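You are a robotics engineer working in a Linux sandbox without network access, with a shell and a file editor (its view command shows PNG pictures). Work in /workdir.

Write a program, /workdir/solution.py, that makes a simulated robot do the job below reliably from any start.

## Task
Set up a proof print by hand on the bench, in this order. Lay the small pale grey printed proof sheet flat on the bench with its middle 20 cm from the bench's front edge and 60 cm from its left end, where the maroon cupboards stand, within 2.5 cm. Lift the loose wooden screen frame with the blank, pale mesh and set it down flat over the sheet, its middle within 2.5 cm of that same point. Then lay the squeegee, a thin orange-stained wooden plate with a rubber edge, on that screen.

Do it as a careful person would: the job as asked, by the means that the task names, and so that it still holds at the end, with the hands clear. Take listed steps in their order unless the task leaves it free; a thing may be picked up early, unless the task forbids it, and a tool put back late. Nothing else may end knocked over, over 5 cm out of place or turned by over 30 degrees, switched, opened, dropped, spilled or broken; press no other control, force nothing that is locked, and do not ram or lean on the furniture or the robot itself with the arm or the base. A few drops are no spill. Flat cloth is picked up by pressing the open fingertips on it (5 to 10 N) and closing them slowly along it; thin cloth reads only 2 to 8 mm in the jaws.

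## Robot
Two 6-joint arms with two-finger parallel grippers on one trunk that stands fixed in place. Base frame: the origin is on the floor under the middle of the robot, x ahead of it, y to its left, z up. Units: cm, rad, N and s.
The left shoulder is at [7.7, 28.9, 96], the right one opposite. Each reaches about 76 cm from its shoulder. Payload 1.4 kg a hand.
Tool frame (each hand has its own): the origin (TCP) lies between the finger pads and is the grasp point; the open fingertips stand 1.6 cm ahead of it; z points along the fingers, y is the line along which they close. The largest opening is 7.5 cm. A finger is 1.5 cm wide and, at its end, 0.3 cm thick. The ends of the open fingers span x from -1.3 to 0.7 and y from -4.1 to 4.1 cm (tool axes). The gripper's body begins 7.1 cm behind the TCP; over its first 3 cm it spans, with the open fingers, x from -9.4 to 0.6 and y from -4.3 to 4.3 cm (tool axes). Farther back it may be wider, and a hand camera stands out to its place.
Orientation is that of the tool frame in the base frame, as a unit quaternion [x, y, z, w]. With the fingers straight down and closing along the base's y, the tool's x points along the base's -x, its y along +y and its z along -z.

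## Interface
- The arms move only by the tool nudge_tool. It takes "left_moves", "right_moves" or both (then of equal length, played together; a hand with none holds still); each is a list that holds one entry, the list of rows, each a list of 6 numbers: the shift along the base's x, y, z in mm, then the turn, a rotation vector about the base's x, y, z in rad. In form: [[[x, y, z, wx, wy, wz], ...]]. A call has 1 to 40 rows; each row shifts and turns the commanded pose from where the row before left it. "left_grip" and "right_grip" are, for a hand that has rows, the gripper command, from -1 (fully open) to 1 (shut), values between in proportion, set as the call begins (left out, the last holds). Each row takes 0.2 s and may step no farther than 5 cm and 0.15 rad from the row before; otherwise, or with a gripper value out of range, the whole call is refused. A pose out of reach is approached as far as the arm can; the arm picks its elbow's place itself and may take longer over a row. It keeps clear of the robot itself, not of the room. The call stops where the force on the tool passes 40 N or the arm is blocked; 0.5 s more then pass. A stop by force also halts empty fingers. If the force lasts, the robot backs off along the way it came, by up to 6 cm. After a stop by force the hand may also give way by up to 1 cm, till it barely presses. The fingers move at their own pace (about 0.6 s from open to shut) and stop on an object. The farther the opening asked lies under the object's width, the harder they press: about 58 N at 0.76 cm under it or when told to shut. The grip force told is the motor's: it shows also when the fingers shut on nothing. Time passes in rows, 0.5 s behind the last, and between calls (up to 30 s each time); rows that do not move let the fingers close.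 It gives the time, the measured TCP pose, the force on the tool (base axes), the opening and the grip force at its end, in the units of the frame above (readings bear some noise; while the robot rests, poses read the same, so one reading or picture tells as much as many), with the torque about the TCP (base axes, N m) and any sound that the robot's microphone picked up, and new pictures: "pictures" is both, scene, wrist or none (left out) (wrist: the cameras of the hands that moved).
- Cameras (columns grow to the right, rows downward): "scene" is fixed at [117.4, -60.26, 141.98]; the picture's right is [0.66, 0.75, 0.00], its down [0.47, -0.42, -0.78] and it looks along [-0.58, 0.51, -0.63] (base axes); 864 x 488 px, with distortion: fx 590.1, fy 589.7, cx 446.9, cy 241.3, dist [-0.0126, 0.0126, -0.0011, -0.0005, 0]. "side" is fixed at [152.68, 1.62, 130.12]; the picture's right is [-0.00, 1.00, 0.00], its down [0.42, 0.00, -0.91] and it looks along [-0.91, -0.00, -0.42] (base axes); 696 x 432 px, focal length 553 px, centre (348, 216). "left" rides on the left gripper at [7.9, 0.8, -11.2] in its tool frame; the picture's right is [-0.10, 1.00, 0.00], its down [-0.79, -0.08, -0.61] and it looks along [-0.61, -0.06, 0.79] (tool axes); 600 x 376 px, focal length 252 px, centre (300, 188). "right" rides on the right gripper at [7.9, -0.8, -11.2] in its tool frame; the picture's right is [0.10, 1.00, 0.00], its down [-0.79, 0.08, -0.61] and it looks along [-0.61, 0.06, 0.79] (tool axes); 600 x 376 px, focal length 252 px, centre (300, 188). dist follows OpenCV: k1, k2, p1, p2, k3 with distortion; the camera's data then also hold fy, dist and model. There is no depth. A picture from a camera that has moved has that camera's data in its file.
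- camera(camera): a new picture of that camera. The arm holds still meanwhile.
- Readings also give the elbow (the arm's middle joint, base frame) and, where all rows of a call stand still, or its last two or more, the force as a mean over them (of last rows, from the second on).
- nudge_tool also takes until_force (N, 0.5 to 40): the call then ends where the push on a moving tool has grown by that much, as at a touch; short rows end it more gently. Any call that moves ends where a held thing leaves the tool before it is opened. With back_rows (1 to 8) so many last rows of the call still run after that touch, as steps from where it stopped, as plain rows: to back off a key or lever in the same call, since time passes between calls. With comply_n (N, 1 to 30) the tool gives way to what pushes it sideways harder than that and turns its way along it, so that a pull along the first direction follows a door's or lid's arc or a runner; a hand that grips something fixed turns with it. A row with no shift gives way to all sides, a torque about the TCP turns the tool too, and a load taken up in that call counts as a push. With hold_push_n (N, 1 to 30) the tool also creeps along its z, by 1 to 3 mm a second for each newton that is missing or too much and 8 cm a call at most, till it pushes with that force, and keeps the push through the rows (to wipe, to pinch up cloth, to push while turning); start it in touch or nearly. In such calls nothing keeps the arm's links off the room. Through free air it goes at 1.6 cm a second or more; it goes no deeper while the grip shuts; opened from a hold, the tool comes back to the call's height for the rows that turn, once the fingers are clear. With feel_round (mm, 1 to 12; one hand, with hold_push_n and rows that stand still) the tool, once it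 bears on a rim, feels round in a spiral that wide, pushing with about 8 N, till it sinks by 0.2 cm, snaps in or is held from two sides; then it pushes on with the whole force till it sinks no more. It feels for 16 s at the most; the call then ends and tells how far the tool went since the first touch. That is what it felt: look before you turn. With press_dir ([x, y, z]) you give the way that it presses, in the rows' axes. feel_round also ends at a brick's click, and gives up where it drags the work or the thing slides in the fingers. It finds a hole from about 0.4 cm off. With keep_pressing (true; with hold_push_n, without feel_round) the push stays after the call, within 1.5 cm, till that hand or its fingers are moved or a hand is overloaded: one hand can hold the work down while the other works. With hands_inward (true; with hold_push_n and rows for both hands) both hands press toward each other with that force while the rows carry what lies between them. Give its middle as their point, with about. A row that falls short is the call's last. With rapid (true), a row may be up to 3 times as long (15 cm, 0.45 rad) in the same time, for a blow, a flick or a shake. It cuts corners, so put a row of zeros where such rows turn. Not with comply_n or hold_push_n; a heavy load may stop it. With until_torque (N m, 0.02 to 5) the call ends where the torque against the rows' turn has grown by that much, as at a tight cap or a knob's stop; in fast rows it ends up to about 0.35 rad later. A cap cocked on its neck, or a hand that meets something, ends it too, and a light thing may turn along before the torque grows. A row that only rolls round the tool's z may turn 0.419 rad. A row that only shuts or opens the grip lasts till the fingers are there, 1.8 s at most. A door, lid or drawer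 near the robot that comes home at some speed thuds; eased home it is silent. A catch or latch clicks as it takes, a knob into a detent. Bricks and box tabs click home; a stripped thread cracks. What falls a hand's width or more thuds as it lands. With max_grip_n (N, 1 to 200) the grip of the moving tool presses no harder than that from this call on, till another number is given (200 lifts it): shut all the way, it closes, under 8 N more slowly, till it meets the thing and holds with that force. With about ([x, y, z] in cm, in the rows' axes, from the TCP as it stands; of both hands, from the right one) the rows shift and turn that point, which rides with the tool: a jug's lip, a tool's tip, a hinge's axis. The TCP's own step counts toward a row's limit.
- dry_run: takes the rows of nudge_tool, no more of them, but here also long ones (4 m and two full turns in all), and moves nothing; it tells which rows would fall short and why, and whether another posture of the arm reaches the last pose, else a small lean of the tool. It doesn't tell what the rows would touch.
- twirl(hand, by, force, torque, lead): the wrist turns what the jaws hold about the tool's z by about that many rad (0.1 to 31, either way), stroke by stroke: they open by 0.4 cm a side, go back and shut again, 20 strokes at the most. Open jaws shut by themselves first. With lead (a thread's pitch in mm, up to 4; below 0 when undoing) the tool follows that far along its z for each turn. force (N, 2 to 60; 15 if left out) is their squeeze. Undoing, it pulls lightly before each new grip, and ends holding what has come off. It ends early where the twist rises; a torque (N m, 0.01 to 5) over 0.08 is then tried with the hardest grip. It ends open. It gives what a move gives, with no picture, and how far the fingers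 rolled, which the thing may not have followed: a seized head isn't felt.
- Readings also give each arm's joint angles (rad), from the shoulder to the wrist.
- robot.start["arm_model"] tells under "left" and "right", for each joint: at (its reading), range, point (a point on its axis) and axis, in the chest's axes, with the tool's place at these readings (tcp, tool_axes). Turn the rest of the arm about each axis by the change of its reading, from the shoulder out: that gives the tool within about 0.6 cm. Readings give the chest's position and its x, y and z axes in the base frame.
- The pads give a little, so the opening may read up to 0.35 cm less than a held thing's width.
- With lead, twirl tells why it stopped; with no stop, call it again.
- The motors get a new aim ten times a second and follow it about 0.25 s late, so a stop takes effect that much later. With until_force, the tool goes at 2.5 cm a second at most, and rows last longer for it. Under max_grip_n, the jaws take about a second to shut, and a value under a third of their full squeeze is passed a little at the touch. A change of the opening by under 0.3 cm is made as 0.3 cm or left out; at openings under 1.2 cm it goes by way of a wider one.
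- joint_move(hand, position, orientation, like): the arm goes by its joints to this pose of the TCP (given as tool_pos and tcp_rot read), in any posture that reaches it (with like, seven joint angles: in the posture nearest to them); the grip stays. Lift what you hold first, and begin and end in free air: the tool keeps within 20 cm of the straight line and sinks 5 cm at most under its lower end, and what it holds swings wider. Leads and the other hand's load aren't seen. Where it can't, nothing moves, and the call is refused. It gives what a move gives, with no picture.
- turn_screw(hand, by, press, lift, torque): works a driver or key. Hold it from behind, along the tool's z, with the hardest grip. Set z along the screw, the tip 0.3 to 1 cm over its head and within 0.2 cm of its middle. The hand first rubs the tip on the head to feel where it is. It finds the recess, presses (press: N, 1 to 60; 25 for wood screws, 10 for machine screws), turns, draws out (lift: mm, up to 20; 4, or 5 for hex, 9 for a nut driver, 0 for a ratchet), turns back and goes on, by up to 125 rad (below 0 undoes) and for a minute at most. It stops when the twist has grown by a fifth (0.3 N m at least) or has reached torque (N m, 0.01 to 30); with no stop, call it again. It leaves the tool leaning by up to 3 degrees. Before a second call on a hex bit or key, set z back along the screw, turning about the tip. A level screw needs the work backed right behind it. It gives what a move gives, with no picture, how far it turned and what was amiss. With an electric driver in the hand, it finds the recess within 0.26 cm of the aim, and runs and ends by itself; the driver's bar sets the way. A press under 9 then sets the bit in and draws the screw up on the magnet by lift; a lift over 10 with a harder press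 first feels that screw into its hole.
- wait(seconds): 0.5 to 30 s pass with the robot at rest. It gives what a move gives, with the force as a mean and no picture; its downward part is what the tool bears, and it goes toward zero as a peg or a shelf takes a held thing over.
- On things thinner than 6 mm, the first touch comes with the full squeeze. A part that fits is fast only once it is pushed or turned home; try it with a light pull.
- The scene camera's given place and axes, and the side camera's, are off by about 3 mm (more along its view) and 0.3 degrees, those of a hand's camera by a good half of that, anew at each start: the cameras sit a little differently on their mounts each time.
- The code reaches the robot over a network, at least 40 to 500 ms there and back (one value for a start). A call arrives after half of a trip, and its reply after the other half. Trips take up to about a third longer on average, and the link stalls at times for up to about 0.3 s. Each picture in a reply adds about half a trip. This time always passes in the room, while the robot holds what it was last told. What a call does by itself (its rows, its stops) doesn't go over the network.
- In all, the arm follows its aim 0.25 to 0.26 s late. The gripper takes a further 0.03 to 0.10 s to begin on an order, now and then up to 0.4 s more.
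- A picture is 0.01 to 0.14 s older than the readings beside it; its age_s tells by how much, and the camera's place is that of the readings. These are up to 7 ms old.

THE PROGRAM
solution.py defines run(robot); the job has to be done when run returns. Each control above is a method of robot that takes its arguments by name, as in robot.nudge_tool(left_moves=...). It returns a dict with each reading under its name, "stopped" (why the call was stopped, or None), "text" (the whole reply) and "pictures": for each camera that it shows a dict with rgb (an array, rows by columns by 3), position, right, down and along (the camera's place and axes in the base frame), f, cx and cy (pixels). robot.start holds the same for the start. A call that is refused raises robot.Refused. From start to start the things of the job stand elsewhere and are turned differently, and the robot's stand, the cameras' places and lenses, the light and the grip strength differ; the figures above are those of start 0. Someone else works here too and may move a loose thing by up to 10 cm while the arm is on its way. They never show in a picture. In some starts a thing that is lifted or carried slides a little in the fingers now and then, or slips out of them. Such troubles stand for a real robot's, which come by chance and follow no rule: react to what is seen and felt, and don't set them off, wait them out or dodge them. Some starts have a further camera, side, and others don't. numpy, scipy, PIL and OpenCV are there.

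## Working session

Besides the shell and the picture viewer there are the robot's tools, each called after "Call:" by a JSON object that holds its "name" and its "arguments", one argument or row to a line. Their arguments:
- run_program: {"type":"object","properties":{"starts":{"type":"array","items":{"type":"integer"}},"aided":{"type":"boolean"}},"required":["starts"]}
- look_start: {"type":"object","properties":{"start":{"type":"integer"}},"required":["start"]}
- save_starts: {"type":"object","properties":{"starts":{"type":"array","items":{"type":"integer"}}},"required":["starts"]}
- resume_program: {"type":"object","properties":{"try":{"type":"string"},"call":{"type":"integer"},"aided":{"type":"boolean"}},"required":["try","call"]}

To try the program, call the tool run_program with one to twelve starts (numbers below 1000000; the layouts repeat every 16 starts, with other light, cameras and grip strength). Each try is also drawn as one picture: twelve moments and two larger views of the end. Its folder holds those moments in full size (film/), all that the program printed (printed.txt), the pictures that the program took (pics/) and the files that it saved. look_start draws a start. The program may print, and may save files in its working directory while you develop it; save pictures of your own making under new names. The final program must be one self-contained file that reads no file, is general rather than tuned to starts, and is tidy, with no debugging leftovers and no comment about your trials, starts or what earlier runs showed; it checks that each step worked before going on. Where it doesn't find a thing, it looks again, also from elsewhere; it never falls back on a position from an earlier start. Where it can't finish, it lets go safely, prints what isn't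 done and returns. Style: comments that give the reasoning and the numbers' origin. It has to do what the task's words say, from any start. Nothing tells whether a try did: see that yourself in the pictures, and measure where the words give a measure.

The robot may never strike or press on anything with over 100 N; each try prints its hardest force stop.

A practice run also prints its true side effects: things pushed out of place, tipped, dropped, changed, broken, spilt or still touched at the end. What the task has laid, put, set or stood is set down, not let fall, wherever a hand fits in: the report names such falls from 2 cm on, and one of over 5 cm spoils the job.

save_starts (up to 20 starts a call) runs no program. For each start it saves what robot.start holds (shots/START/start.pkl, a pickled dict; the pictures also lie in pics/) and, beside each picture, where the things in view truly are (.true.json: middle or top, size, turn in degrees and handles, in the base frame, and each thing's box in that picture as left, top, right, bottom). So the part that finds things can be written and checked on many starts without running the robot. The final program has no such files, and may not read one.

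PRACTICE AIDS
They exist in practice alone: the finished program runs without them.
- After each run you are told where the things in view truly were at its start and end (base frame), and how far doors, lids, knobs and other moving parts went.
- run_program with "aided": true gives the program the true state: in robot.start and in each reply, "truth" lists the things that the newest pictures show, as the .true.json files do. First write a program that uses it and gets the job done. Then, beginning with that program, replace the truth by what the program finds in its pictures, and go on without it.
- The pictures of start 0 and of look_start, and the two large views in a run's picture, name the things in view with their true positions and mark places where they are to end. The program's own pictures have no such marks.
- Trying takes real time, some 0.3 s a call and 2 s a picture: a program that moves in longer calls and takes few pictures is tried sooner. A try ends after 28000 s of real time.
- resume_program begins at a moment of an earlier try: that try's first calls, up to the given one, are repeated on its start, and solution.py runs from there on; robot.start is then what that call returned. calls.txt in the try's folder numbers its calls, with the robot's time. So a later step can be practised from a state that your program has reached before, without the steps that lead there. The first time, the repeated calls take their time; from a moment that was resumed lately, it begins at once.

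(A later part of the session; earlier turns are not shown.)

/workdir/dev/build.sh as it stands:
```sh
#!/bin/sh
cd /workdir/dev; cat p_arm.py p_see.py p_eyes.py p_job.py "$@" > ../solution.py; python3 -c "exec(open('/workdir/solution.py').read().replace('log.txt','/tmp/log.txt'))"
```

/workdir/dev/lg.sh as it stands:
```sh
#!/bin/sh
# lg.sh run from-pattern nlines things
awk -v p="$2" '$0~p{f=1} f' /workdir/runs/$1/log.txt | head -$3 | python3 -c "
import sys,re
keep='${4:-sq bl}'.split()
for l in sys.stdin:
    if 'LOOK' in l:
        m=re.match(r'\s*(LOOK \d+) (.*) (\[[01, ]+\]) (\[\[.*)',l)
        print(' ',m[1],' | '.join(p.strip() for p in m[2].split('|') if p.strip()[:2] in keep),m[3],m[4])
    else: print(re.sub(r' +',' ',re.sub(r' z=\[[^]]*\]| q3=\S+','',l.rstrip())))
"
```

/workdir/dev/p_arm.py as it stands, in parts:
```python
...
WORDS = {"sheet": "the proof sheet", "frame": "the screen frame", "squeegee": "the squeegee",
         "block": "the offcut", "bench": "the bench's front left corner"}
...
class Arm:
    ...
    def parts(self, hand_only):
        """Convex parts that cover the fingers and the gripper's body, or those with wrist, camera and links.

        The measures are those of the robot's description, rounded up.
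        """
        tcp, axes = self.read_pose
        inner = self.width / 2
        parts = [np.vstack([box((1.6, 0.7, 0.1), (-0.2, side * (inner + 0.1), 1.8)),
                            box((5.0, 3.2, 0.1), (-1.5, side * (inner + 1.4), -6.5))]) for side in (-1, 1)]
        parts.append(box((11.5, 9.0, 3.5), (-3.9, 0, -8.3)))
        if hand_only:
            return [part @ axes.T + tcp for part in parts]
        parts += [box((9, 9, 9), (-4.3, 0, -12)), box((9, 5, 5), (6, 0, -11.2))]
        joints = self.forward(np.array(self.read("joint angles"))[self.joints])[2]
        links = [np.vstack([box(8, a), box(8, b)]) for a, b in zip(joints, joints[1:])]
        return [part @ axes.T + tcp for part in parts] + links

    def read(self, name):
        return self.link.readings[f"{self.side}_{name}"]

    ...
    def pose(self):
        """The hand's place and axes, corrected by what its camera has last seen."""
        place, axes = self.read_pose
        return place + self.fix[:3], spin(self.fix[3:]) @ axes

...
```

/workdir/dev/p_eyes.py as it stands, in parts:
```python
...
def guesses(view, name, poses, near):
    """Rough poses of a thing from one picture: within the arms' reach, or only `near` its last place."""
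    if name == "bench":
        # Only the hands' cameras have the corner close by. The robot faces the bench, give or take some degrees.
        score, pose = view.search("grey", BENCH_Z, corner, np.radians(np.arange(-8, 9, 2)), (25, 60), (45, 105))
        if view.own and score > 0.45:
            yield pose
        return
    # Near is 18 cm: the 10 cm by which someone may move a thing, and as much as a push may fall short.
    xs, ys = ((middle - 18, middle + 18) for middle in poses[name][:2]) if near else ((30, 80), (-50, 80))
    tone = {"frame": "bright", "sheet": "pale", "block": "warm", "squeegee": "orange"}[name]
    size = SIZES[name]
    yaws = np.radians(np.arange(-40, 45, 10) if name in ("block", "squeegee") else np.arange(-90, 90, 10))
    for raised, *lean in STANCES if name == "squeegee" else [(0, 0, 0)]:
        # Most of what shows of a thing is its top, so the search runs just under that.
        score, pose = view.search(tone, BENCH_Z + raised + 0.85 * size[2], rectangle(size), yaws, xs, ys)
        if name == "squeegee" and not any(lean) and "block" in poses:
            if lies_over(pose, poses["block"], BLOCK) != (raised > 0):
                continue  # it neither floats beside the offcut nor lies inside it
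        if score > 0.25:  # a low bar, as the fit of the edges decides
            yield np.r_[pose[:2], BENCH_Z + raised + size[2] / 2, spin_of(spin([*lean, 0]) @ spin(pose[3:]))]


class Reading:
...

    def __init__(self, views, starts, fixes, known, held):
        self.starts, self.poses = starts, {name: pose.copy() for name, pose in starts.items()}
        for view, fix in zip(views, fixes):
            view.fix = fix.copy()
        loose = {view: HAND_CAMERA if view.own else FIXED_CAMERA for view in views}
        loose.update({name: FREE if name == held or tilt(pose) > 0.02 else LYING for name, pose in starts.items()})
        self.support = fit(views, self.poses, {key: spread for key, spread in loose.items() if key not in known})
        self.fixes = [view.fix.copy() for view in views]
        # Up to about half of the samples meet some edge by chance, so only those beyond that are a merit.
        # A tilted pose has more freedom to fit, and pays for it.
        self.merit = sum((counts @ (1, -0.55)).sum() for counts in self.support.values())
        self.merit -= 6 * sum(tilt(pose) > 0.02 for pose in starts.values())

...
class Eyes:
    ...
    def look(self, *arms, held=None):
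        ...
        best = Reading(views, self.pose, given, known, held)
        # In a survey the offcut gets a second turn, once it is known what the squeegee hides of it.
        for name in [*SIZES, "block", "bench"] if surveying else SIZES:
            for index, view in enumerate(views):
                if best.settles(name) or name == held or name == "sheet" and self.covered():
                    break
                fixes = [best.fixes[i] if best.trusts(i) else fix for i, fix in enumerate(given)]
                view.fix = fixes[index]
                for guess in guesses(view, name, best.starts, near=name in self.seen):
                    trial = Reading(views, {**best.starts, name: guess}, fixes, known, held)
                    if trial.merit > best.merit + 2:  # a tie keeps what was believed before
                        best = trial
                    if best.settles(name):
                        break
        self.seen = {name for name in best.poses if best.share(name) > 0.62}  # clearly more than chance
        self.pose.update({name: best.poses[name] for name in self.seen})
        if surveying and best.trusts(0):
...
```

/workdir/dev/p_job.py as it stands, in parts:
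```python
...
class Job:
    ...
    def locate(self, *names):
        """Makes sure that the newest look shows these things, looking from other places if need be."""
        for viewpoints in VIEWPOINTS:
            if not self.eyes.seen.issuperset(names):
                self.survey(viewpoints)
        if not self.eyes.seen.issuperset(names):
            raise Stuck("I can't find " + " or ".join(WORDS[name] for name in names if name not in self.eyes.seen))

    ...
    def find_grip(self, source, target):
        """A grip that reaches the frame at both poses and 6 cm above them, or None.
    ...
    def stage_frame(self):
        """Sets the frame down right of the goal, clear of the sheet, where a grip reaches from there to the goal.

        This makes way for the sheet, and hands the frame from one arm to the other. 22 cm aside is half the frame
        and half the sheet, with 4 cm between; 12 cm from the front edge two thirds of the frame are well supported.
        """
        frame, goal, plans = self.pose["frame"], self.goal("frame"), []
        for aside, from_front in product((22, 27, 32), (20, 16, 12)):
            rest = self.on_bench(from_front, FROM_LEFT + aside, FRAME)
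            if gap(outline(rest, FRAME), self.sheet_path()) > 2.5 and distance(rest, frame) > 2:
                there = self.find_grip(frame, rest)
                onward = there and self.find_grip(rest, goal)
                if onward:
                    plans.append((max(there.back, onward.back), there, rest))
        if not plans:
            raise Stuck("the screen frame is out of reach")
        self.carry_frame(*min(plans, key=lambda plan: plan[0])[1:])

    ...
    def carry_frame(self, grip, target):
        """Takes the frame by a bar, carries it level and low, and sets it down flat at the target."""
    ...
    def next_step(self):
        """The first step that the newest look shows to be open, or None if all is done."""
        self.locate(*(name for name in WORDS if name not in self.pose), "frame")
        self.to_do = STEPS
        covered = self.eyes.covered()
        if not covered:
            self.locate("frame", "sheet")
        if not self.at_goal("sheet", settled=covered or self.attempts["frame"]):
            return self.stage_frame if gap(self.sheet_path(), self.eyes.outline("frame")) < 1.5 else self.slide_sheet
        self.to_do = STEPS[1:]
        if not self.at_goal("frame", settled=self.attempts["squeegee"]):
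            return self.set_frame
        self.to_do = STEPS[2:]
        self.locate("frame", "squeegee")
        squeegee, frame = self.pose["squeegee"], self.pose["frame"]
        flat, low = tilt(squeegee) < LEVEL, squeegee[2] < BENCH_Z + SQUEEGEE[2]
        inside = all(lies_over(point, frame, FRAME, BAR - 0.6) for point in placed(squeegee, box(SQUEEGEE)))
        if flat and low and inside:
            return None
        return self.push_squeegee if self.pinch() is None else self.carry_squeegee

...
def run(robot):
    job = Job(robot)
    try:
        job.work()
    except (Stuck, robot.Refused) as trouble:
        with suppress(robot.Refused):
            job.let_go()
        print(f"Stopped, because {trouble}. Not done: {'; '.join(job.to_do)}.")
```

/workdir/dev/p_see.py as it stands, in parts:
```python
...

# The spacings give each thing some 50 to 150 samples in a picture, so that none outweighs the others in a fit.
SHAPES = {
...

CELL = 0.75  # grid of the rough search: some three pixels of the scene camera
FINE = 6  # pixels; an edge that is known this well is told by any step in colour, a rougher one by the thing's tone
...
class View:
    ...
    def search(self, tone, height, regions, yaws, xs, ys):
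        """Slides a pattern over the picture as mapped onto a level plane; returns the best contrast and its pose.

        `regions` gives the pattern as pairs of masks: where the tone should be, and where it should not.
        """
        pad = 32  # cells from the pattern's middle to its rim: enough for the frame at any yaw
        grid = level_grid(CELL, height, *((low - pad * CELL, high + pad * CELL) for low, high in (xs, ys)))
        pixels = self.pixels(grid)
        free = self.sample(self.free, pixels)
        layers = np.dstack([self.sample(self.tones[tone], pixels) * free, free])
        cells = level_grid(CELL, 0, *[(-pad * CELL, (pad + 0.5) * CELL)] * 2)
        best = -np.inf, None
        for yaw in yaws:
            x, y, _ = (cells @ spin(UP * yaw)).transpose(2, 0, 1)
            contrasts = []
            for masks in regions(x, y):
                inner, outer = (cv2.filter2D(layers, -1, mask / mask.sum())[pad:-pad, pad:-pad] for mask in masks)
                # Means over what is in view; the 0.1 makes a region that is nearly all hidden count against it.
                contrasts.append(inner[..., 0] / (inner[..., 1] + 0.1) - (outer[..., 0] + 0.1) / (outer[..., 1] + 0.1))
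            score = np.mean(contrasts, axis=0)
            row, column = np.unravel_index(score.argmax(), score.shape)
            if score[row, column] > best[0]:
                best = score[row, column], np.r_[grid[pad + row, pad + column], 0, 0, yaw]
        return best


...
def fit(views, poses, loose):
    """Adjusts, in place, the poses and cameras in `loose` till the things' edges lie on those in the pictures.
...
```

View /workdir/runs/017_start210/film.png

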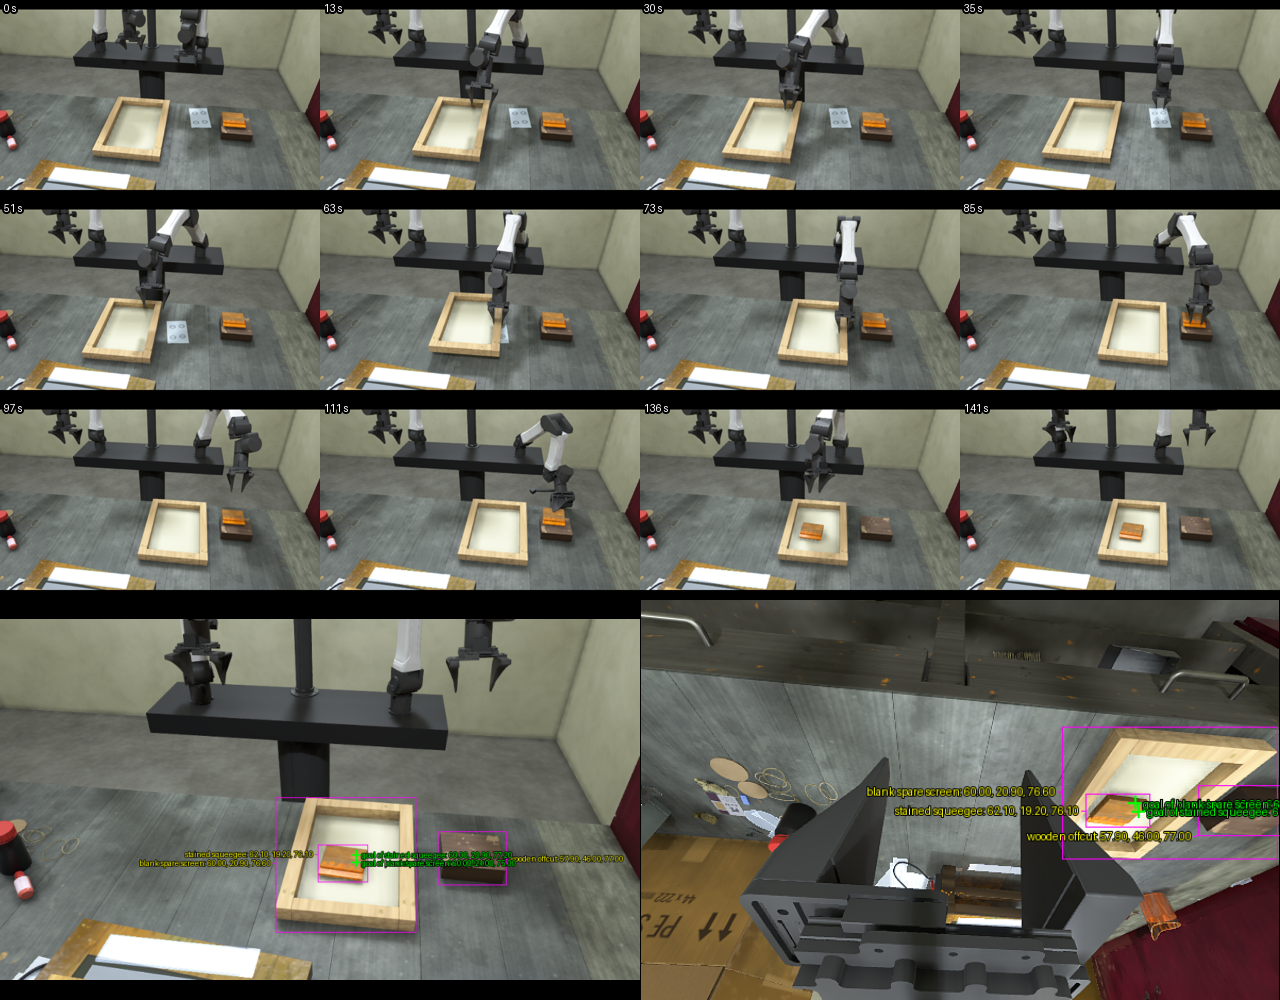

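```bash
cd /workdir/dev && for s in 208 211 222 223; do echo == $s; ./lg.sh 017_start$s 'STEP carry_squeegee' 32 "sq fr" | grep -A7 -B1 "^ *[0-9.]* l d=\[ *[0-9.-]* *-2[0-9]" | cut -c1-200; done
```

```text
== 208
 199.3 l d=[0.4 0.3 0.7] a=2.6 -> p=[55.35 34.69 82.9 ] aim-p=[ 0.8 -0. 1.9] F=[2.9, 0.0, -4.2] w=1.65
 203.8 l d=[ 9.7 -25.7 0.2] a=7.2 -> p=[65.21 9.33 83.89] aim-p=[ 0.7 -0.3 1.1] F=[-7.0, 3.4, 1.6] w=1.65
 204.8 l d=[-0.1 -0.3 -0.8] a=1.6 -> p=[65.09 9.11 83.1 ] aim-p=[ 0.7 -0.4 1. ] F=[0.6, 0.5, -1.3] w=1.65
  LOOK 32 fr+0.95 [65.1 11.  76.6]0 | sq+0.90 [68.6  9.4 80.7][-3. 21.  0.] [1, 1] [[-0.7, -0.2, 0.3, -1.6, -6.7, -0.8]]
 206.9 l d=[ 0.3 -0.2 -1.6] a=5.9 -> p=[65.02 8.99 80.74] aim-p=[ 0.7 -0.4 1. ] F=[-7.1, 4.3, 2.3] w=1.65
 208.9 l d=[ 0.1 0. -2.1] a=0.7 -> p=[65.44 8.86 79.41] aim-p=[ 0.4 -0.3 0.2] F=[-3.9, 1.2, 2.8] w=1.65
 211.4 l d=[0 0 0] a=0.0 -> p=[65.49 8.94 79.47] aim-p=[ 0.3 -0.4 0.1] F=[-0.2, -0.9, -0.8] w=2.83
 213.0 l d=[0 0 0] a=0.0 -> p=[65.49 8.94 79.47] aim-p=[ 0.3 -0.4 0.1] F=[0.4, -0.9, -1.2] w=4.23
 216.2 l d=[-3.5 -0. -0. ] a=0.0 -> p=[61.86 8.82 78.05] aim-p=[ 0.5 -0.2 1.6] F=[4.9, -1.5, -3.4] w=4.23
--
STEP None
 225.0 l d=[-28.6 35.2 13.3] a=34.0 -> p=[ 28.96 43.93 104.14] aim-p=[ 0.3 -0.1 1. ] F=[1.4, -0.8, -2.2] w=7.49
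 226.8 r d=[ 2.9 18. 2.6] a=3.4 -> p=[ 29.44 -17.86 103.05] aim-p=[ 0.5 -0.1 0.6] F=[-4.3, -4.4, -4.4] w=7.49
  LOOK 34 fr+0.98 [65.1 11.  76.6]0 | sq+0.93 [68.6  9.1 76.1]-1 [1, 1, 1] [[0.2, 0.2, 0.0, 1.6, -2.8, -1.7], [0.6, -0.8, -0.0, -1.2, 1.7, -2.2]]
STEP None
== 211
 153.9 l d=[0.3 0.2 0.4] a=2.1 -> p=[50.53 40.07 83.1 ] aim-p=[0.4 0. 1.4] F=[-1.5, -1.4, 0.5] w=1.64
 158.5 l d=[ 9.5 -25.8 -0. ] a=7.3 -> p=[60.04 14.62 83.5 ] aim-p=[ 0.4 -0.4 1. ] F=[-3.1, 2.8, 1.6] w=1.64
  LOOK 29 fr+0.92 [60.  16.3 76.6]0 | sq+0.84 [63.2 15.4 81.3][ 3. 24. -2.] [1, 1] [[0.0, 0.3, -0.3, -1.5, -0.0, 3.6]]
 160.4 l d=[ 1.3 -1. -2.9] a=7.2 -> p=[59.94 14.29 80.68] aim-p=[ 0.4 -0.4 0.9] F=[-2.4, -0.1, 3.4] w=1.64
 161.3 l d=[ 0. -0. -0.] a=0.9 -> p=[59.96 14.12 80.6 ] aim-p=[ 0.4 -0.2 1. ] F=[-4.9, 0.5, 0.4] w=1.64
 162.9 l d=[ 0. 0.1 -2. ] a=0.4 -> p=[60.56 13.96 80.09] aim-p=[-0.1 0.1 -0.5] F=[-5.1, 1.6, 0.9] w=1.64
 164.6 l d=[0 0 0] a=0.0 -> p=[60.42 14.03 79.58] aim-p=[ 0. -0. 0.1] F=[-1.8, -0.5, 3.0] w=2.84
 166.2 l d=[0 0 0] a=0.0 -> p=[60.42 14.03 79.58] aim-p=[ 0. -0. 0.1] F=[-3.1, -0.1, 1.3] w=4.24
 169.3 l d=[-3.5 -0. -0. ] a=0.0 -> p=[57.06 14.3 78.68] aim-p=[-0.1 -0.3 1. ] F=[3.5, -0.6, -2.5] w=4.24
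--
STEP None
 177.2 l d=[-23.4 29.5 14.3] a=34.7 -> p=[ 28.97 44. 104.59] aim-p=[ 0.1 -0.3 0.8] F=[1.3, -0.1, -2.4] w=7.5
 178.8 r d=[ 3. 18. 2.4] a=3.3 -> p=[ 29.6 -17.98 102.88] aim-p=[ 0.6 -0.1 0.7] F=[-3.7, -1.9, -3.1] w=7.48
  LOOK 31 fr+0.99 [60.  16.3 76.6]0 | sq+0.97 [64.5 13.7 76.1]-5 [1, 1, 1] [[0.3, -0.7, -0.8, -2.1, 3.2, 4.3], [-0.2, 0.7, 0.4, 2.7, -0.1, 0.2]]
STEP None
== 222
 108.2 l d=[0.1 0.1 0.3] a=0.8 -> p=[45.62 39.36 83.58] aim-p=[0.2 0.5 0.3] F=[2.2, 0.9, -4.5] w=1.63
 112.6 l d=[ 9.9 -26.4 0. ] a=4.0 -> p=[55.27 13.49 84. ] aim-p=[ 0.5 -0. -0.1] F=[-4.1, 2.6, 3.3] w=1.63
  LOOK 18 sq+0.80 [57.7 13.7 82.4][-2. 22. -3.] | fr+0.96 [55.6 14.9 76.6]0 [1, 1] [[-0.2, -0.4, 0.6, -3.5, -5.6, 3.9]]
 114.3 l d=[ 0.2 -0.7 -2.7] a=5.0 -> p=[55.66 12.86 80.82] aim-p=[ 0.3 0. -0.3] F=[-2.2, 1.4, 1.6] w=1.63
 115.1 l d=[-0.1 0.1 -0.2] a=0.9 -> p=[55.63 12.91 80.59] aim-p=[ 0.3 0. -0.2] F=[-1.3, 0.2, -1.1] w=1.63
 116.7 l d=[-0.1 0. -1.9] a=0.2 -> p=[55.46 12.8 78.65] aim-p=[ 0.3 0.1 -0.2] F=[-2.9, 0.5, 3.0] w=1.63
 118.4 l d=[0 0 0] a=0.0 -> p=[55.48 12.79 78.66] aim-p=[ 0.3 0.2 -0.2] F=[-2.4, 1.1, 1.5] w=2.85
 120.0 l d=[0 0 0] a=0.0 -> p=[55.5 12.73 78.72] aim-p=[ 0.3 0.2 -0.3] F=[-2.3, 2.2, 2.6] w=4.24
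 123.0 l d=[-3.5 0. -0. ] a=0.0 -> p=[52.25 12.77 78.37] aim-p=[0.1 0.2 0.1] F=[2.1, 0.4, -5.3] w=4.24
== 223
 108.0 l d=[0.2 0. 0.3] a=0.9 -> p=[50.67 35.29 83.74] aim-p=[0.5 0. 1.8] F=[0.8, 0.4, -1.8] w=1.64
 112.4 l d=[ 9.5 -26.1 -0.1] a=4.2 -> p=[60.14 9.56 84.09] aim-p=[ 0.5 -0.4 1.4] F=[-2.9, 2.1, 0.3] w=1.64
  LOOK 18 sq+0.87 [63.1 10.  81.9][ 2. 24. -4.] | fr+0.89 [60.2 11.2 76.6]0 [1, 1] [[-0.3, 0.2, -0.8, -0.3, 1.1, 1.4]]
 114.3 l d=[ 1.5 -0.8 -3.4] a=6.0 -> p=[60.12 8.95 80.65] aim-p=[ 0.6 -0.1 1.4] F=[-2.2, 0.0, 2.9] w=1.64
 116.2 l d=[ 0.1 0.2 -2. ] a=0.7 -> p=[60.66 8.93 79.95] aim-p=[0.1 0.2 0.1] F=[-3.6, 0.8, 3.7] w=1.64
 117.8 l d=[0 0 0] a=0.0 -> p=[60.61 8.96 79.79] aim-p=[0.2 0.1 0.2] F=[-4.0, 1.6, 2.9] w=2.85
 119.5 l d=[0 0 0] a=0.0 -> p=[60.47 9.02 79.22] aim-p=[0.3 0.1 0.8] F=[-3.0, 0.0, 1.6] w=4.25
 122.5 l d=[-3.5 0. -0. ] a=0.0 -> p=[57.52 9.21 78.98] aim-p=[-0.3 -0.1 1. ] F=[3.5, -0.5, -3.4] w=4.22
 123.9 l d=[-1. 0. 3.] a=0.0 -> p=[56.25 9.14 81.61] aim-p=[ 0. -0. 1.4] F=[3.8, -1.1, -3.5] w=4.25
--
STEP None
 130.4 l d=[-23.6 34.1 13.4] a=34.1 -> p=[ 29.08 43.97 104.57] aim-p=[ 0.1 -0.2 1.1] F=[0.1, -1.3, -1.9] w=7.5
 132.1 r d=[ 3.4 18. 2.8] a=4.4 -> p=[ 29.89 -17.95 103.53] aim-p=[ 0.4 -0.1 0.6] F=[-4.4, -3.7, -4.5] w=7.47
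  LOOK 20 sq+0.91 [64.3  8.7 76.1]-5 | fr+0.97 [60.1 11.2 76.6]0 [1, 1, 1] [[0.5, -0.8, -0.1, -3.3, 2.3, 2.6], [0.5, 0.0, -0.1, -0.8, 3.3, 0.2]]
STEP None
```

```bash
cd /workdir/dev && cat > p_miss.py <<'EOF'

_goal = Job.goal
_slide, _set = Job.slide_sheet, Job.set_frame
def _case(job):
    y = round(job.pose['bench'][1]); x = round(job.pose['bench'][0])
    return {(35, 81): 0, (40, 76): 1, (45, 71): 2, (35, 76): 3}.get((int(5 * round(x / 5)), int(5 * round((y - 1) / 5) + 1)), 0)
def slide_sheet(job):
    if job.__dict__.get('_s'): return _slide(job)
    job._s = True
    wrong = job.pose['sheet'] + np.r_[[(-5.5, 8, 0), (-7, -6, 0), (9, 0, 0), (-5, 6, 0)][_case(job)], 0, 0, 0]
    job.goal = lambda name: wrong
    gap_ = globals()['gap']; globals()['gap'] = lambda a, b: 9
    try: _slide(job)
    finally: del job.goal; globals()['gap'] = gap_; job.attempts['sheet'] = 0
def set_frame(job):
    if job.__dict__.get('_f'): return _set(job)
    job._f = True
    f = job.pose['frame']
    wrong = f + np.r_[[(-6, -6, 0, 0, 0, 0.4), (5, -3, 0, 0, 0, -0.35), (-7, 5, 0, 0, 0, -0.4), (-3, 6, 0, 0, 0, 0.35)][_case(job)]]
    grip = job.find_grip(f, wrong)
    if grip: job.carry_frame(grip, wrong)
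Job.slide_sheet, Job.set_frame = slide_sheet, set_frame
EOF
./build.sh p_debug.py p_miss.py && echo ok
```

```text
ok
```

Call:
{"name": "run_program", "arguments": {
  "starts": [4,9,0,14],
  "aided": true
}}

```text
start 4: the program ran to its end; ended at 299 s after 205 calls; force stops 0; side effects: none; picture: runs/018_start4/film.png
truly, at the start (base frame, cm): proof sheet middle [45.0, 31.0, 75.1], its own corners [[37.5, 34.5, 75.0], [38.6, 25.8, 75.0], [52.5, 27.5, 75.0], [51.4, 36.2, 75.0]], 100% lying open; front bench strip top [47.5, 17.0, 75.0], turned -90.0 degrees; blank spare screen middle [60.3, -11.6, 76.6], turned 0.0 degrees; stained squeegee middle [50.9, 45.0, 79.8], turned -90.0 degrees; rubber band middle [58.2, -42.5, 75.2]; rubber band middle [59.9, -45.1, 75.1]; wooden offcut middle [53.0, 46.0, 77.0], turned -90.0 degrees; rubber band middle [55.0, -51.9, 75.2]
truly, at the end (base frame, cm): proof sheet middle [55.0, 20.4, 75.0], its own corners [[49.5, 26.6, 75.0], [47.0, 18.2, 75.0], [60.5, 14.3, 75.0], [62.9, 22.7, 75.0]], 100% lying open; front bench strip top [47.5, 17.0, 75.0], turned -90.0 degrees; blank spare screen middle [55.2, 21.0, 76.6], turned 0.0 degrees; stained squeegee middle [59.0, 19.0, 76.1], turned -90.0 degrees; wooden offcut middle [53.0, 46.0, 77.0], turned -90.0 degrees
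truly, parts that move: left bench drawer slides from 0 (shut) to 320 (open) mm: 0 at the start, 0 to 0 on the way, 0 at the end; press lamp switch turns from -12 (shut) to 12 (open) degrees: -12 at the start, -12 to -12 on the way, -12 at the end
slide_sheet; slide_sheet; slide_sheet; set_frame; set_frame; set_frame; push_squeegee 3.4; carry_squeegee 1.7; None; None;

start 9: the program ran to its end; ended at 287 s after 207 calls; force stops 0; side effects: none; picture: runs/018_start9/film.png
truly, at the start (base frame, cm): proof sheet middle [50.0, 26.0, 75.1], its own corners [[42.5, 29.5, 75.0], [43.6, 20.8, 75.0], [57.5, 22.5, 75.0], [56.4, 31.2, 75.0]], 100% lying open; front bench strip top [52.5, 12.0, 75.0], turned -90.0 degrees; blank spare screen middle [56.5, -12.8, 76.6], turned 0.0 degrees; stained squeegee middle [55.9, 40.0, 79.8], turned -90.0 degrees
truly, at the end (base frame, cm): proof sheet middle [59.5, 16.1, 75.0], its own corners [[52.0, 19.7, 75.0], [53.0, 11.0, 75.0], [66.9, 12.6, 75.0], [65.9, 21.3, 75.0]], 100% lying open; front bench strip top [52.5, 12.0, 75.0], turned -90.0 degrees; blank spare screen middle [59.9, 15.8, 76.6], turned 0.0 degrees; stained squeegee middle [63.8, 13.2, 76.1], turned -94.0 degrees; wooden offcut middle [57.9, 41.0, 77.0], turned -90.0 degrees
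truly, parts that move: left bench drawer slides from 0 (shut) to 320 (open) mm: 0 at the start, 0 to 0 on the way, 0 at the end; press lamp switch turns from -12 (shut) to 12 (open) degrees: -12 at the start, -12 to -12 on the way, -12 at the end
slide_sheet; slide_sheet; slide_sheet; set_frame; set_frame; set_frame; push_squeegee 3.4; carry_squeegee 1.5; None; None;

start 0: the program ran to its end; ended at 210 s after 199 calls; force stops 0; side effects: none; picture: runs/018_start0/film.png
truly, at the start (base frame, cm): proof sheet middle [55.0, 21.0, 75.1], its own corners [[47.5, 24.5, 75.0], [48.6, 15.8, 75.0], [62.5, 17.5, 75.0], [61.4, 26.2, 75.0]], 100% lying open; front bench strip top [57.5, 7.0, 75.0], turned -90.0 degrees; blank spare screen middle [63.5, -23.7, 76.6], turned 0.0 degrees; stained squeegee middle [60.9, 35.0, 79.8], turned -90.0 degrees
truly, at the end (base frame, cm): proof sheet middle [65.2, 11.6, 75.0], its own corners [[57.8, 15.2, 75.0], [58.7, 6.5, 75.0], [72.7, 8.1, 75.0], [71.7, 16.8, 75.0]], 100% lying open; front bench strip top [57.5, 7.0, 75.0], turned -90.0 degrees; blank spare screen middle [65.1, 11.5, 76.6], turned 0.0 degrees; stained squeegee middle [67.8, 9.3, 76.1], turned -90.0 degrees; wooden offcut middle [63.0, 36.0, 77.0], turned -90.0 degrees
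truly, parts that move: left bench drawer slides from 0 (shut) to 320 (open) mm: 0 at the start, 0 to 0 on the way, 0 at the end; press lamp switch turns from -12 (shut) to 12 (open) degrees: -12 at the start, -12 to -12 on the way, -12 at the end
slide_sheet; slide_sheet; set_frame; set_frame; set_frame; push_squeegee 3.4; carry_squeegee 1.8; None; None;

start 14: the program ran to its end; ended at 260 s after 207 calls; force stops 0; side effects: none; picture: runs/018_start14/film.png
truly, at the start (base frame, cm): proof sheet middle [45.0, 26.0, 75.1], its own corners [[37.5, 29.5, 75.0], [38.6, 20.8, 75.0], [52.5, 22.5, 75.0], [51.4, 31.2, 75.0]], 100% lying open; front bench strip top [47.5, 12.0, 75.0], turned -90.0 degrees; blank spare screen middle [60.9, -17.6, 76.6], turned 0.0 degrees; stained squeegee middle [50.9, 40.0, 79.8], turned -90.0 degrees; wooden offcut middle [53.0, 41.0, 77.0], turned -90.0 degrees; left bench drawer middle [52.5, 23.5, 59.6], slid to 0.0 (shut 0.0, open 32.0)
truly, at the end (base frame, cm): proof sheet middle [55.1, 15.5, 75.0], its own corners [[48.8, 20.9, 75.0], [47.5, 12.2, 75.0], [61.3, 10.1, 75.0], [62.6, 18.9, 75.0]], 100% lying open; front bench strip top [47.5, 12.0, 75.0], turned -90.0 degrees; blank spare screen middle [55.1, 16.1, 76.6], turned 0.0 degrees; stained squeegee middle [58.9, 14.3, 76.1], turned -89.0 degrees; wooden offcut middle [53.0, 41.0, 77.0], turned -90.0 degrees
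truly, parts that move: left bench drawer slides from 0 (shut) to 320 (open) mm: 0 at the start, 0 to 0 on the way, 0 at the end; press lamp switch turns from -12 (shut) to 12 (open) degrees: -12 at the start, -12 to -12 on the way, -12 at the end
slide_sheet; slide_sheet; slide_sheet; set_frame; set_frame; push_squeegee 3.6; Trying again, because the squeegee is not where it was.
push_squeegee 6.3; push_squeegee 3.9; carry_squeegee 2.1; None; None;
```

```bash
cd /workdir/dev && python3 - <<'EOF'
import re
def sub(f,*pairs):
    s=open(f).read()
    for a,b in pairs:
        assert a in s,(f,a)
        s=s.replace(a,b)
    open(f,'w').write(s)
sub('p_arm.py',("The measures are those of the robot's description, rounded up.","The hand's measures are those of the robot's description, rounded up; links are taken as 8 cm thick."))
sub('p_see.py',("some three pixels","some four pixels"),
 ("# The spacings give each thing some 50 to 150 samples in a picture, so that none outweighs the others in a fit.",
  "# Small things are sampled more densely, so that the large ones do not outweigh them in a fit."))
sub('p_eyes.py',("and as much as a push may fall short.","with room for a stroke that has fallen short."),
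 ("def __init__(self, views, starts, fixes, known, held):","def __init__(self, views, rough, fixes, known, held):"),
 ("self.starts, self.poses = starts, {name: pose.copy() for name, pose in starts.items()}","self.rough, self.poses = rough, {name: pose.copy() for name, pose in rough.items()}"),
 ("in starts.items()","in rough.items()"),("in starts.values()","in rough.values()"),("best.starts","best.rough"),
 ("        return best\n",""))
sub('p_job.py',("12 cm from the front edge two thirds of the frame are well supported.","at 12 cm from the front edge it overhangs by only a sixth."),
 ('''        self.locate(*(name for name in WORDS if name not in self.pose), "frame")
''','''        for name in WORDS:
            if name not in self.pose:
                self.locate(name)
        self.locate("frame")
'''),
 ('''Not done: {'; '.join(job.to_do)}.")
''','''Not done: {'; '.join(job.to_do)}.")
    else:
        print("The proof print is set up.")
'''))
EOF
cat > dbg.sh <<'EOF'
#!/bin/sh
cd /workdir/dev; ./build.sh p_debug.py "$@"
sed -i 's/^\( *\)self.fixes\[arm.side\] = arm.fix = best.fixes\[index\]$/&\n        return best/' ../solution.py
EOF
chmod +x dbg.sh; ./build.sh && awk 'length>120{print FILENAME": "FNR}' ../solution.py; grep -n -i "open(\|pickle\|truth\|trial\|debug\|starts" ../solution.py; wc ../solution.py; python3 - <<'EOF'
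import ast,re
src=open('/workdir/solution.py').read(); t=ast.parse(src)
names=[n.name for n in ast.walk(t) if isinstance(n,(ast.FunctionDef,ast.ClassDef))]+[x.id for n in t.body if isinstance(n,ast.Assign) for x in ast.walk(n.targets[0]) if isinstance(x,ast.Name)]
print('used once only:',[n for n in set(names) if len(re.findall(r'\b'+n+r'\b',src))<2])
EOF
sed -n '/^# ---- Finding/,/^# ---- The job/p' ../solution.py | head -75; tail -62 ../solution.py
```

```text
685:                    trial = Reading(views, {**best.rough, name: guess}, fixes, known, held)
686:                    if trial.merit > best.merit + 2:  # a tie keeps what was believed before
687:                        best = trial
 1192  8130 60719 ../solution.py
used once only: ['run']
# ---- Finding the things ----

# How the squeegee can lie, as (height over the bench, lean about x, lean about y): on the offcut, on the bench,
# bridging from the offcut to the frame, or with one side up on either, which leans it by about half a radian.
STANCES = [(BLOCK[2], 0, 0), (0, 0, 0), (3.6, 0.1, 0), (2.3, 0.5, 0), (2.3, -0.5, 0), (2.3, 0, -0.5), (2.3, 0, 0.5)]


def guesses(view, name, poses, near):
    """Rough poses of a thing from one picture: within the arms' reach, or only `near` its last place."""
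    if name == "bench":
        # Only the hands' cameras have the corner close by. The robot faces the bench, give or take some degrees.
        score, pose = view.search("grey", BENCH_Z, corner, np.radians(np.arange(-8, 9, 2)), (25, 60), (45, 105))
        if view.own and score > 0.45:
            yield pose
        return
    # Near is 18 cm: the 10 cm by which someone may move a thing, with room for a stroke that has fallen short.
    xs, ys = ((middle - 18, middle + 18) for middle in poses[name][:2]) if near else ((30, 80), (-50, 80))
    tone = {"frame": "bright", "sheet": "pale", "block": "warm", "squeegee": "orange"}[name]
    size = SIZES[name]
    yaws = np.radians(np.arange(-40, 45, 10) if name in ("block", "squeegee") else np.arange(-90, 90, 10))
    for raised, *lean in STANCES if name == "squeegee" else [(0, 0, 0)]:
        # Most of what shows of a thing is its top, so the search runs just under that.
        score, pose = view.search(tone, BENCH_Z + raised + 0.85 * size[2], rectangle(size), yaws, xs, ys)
        if name == "squeegee" and not any(lean) and "block" in poses:
            if lies_over(pose, poses["block"], BLOCK) != (raised > 0):
                continue  # it neither floats beside the offcut nor lies inside it
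        if score > 0.25:  # a low bar, as the fit of the edges decides
            yield np.r_[pose[:2], BENCH_Z + raised + size[2] / 2, spin_of(spin([*lean, 0]) @ spin(pose[3:]))]


class Reading:
    """One explanation of a set of pictures: all things and cameras, except the `known`, fitted from rough poses."""

    def __init__(self, views, rough, fixes, known, held):
        self.rough, self.poses = rough, {name: pose.copy() for name, pose in rough.items()}
        for view, fix in zip(views, fixes):
            view.fix = fix.copy()
        loose = {view: HAND_CAMERA if view.own else FIXED_CAMERA for view in views}
        loose.update({name: FREE if name == held or tilt(pose) > 0.02 else LYING for name, pose in rough.items()})
        self.support = fit(views, self.poses, {key: spread for key, spread in loose.items() if key not in known})
        self.fixes = [view.fix.copy() for view in views]
        # Up to about half of the samples meet some edge by chance, so only those beyond that are a merit.
        # A tilted pose has more freedom to fit, and pays for it.
        self.merit = sum((counts @ (1, -0.55)).sum() for counts in self.support.values())
        self.merit -= 6 * sum(tilt(pose) > 0.02 for pose in rough.values())

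    def share(self, name):
        """The part of a thing's edges that the pictures bear out; a glimpse of under 30 samples counts for less."""
        met, count = self.support[name].sum(0) if name in self.support else (0, 0)
        return met / max(count, 30)

    def settles(self, name):
        """Whether a thing fits so well that no search is needed. The squeegee's stances look alike and need more."""
        return self.share(name) > (0.88 if name == "squeegee" else 0.8)

    def trusts(self, index):
        """Whether a picture fits in enough samples, and beyond chance, to tell where its camera is."""
        met, count = sum((counts[index] for counts in self.support.values()), np.zeros(2))
        return met > 0.65 * max(count, 60)


class Eyes:
    """Keeps each thing's last pose, the names of those that the newest look has `seen`, and the cameras' fixes."""

    def __init__(self, link, arms):
        self.link, self.arms = link, arms
        self.pose, self.seen = {}, set()
        self.fixes = {camera: np.zeros(6) for camera in ("scene", "left", "right")}

    def take(self, camera, own):
        picture = self.link.robot.camera(camera=camera)["pictures"][camera]
        return View(picture, self.arms, own, self.fixes[camera])

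    def look(self, *arms, held=None):
        """Looks with the scene camera and these hands. What no longer fits where it was is searched for."""
    # -- What to do next

    def at_goal(self, name, settled):
        """1.8 cm is the task's 2.5 less 0.7 for the cameras. While a correction is cheap, the aim is finer."""
        limit = 1.8 if settled else min(0.8 + 0.25 * self.attempts[name], 1.8)
        return distance(self.pose[name], self.goal(name)) < limit

    def next_step(self):
        """The first step that the newest look shows to be open, or None if all is done."""
        for name in WORDS:
            if name not in self.pose:
                self.locate(name)
        self.locate("frame")
        self.to_do = STEPS
        covered = self.eyes.covered()
        if not covered:
            self.locate("frame", "sheet")
        if not self.at_goal("sheet", settled=covered or self.attempts["frame"]):
            return self.stage_frame if gap(self.sheet_path(), self.eyes.outline("frame")) < 1.5 else self.slide_sheet
        self.to_do = STEPS[1:]
        if not self.at_goal("frame", settled=self.attempts["squeegee"]):
            return self.set_frame
        self.to_do = STEPS[2:]
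        self.locate("frame", "squeegee")
        squeegee, frame = self.pose["squeegee"], self.pose["frame"]
        flat, low = tilt(squeegee) < LEVEL, squeegee[2] < BENCH_Z + SQUEEGEE[2]
        inside = all(lies_over(point, frame, FRAME, BAR - 0.6) for point in placed(squeegee, box(SQUEEGEE)))
        if flat and low and inside:
            return None
        return self.push_squeegee if self.pinch() is None else self.carry_squeegee

    def work(self):
        """Does step after step, till the job looks done twice: the second time with both hands raised and clear."""
        checked = False
        for _ in range(30):  # the job takes about 7 rounds; the rest is for trouble
            try:
                step = self.next_step()
                if step is None and checked:
                    return
                checked = step is None
                if checked:
                    self.survey(VIEWPOINTS[0])
                    continue
                step()
            except Retry as trouble:
                print(f"Trying again, because {trouble}.")
                checked = False
                self.let_go()
            self.eyes.look(self.busy)
        raise Stuck("too many attempts have failed")


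def run(robot):
    job = Job(robot)
    try:
        job.work()
    except (Stuck, robot.Refused) as trouble:
        with suppress(robot.Refused):
            job.let_go()
        print(f"Stopped, because {trouble}. Not done: {'; '.join(job.to_do)}.")
    else:
        print("The proof print is set up.")
```

```bash
cd /workdir/dev && sed -i 's/\btrial\b/candidate/g' p_eyes.py && ./build.sh && awk 'length>120{print FILENAME": "FNR}' ../solution.py; cp ../solution.py final_a.py; md5sum ../solution.py
```

```text
a18e60290f149a3e407d1462691a35f3  ../solution.py
```

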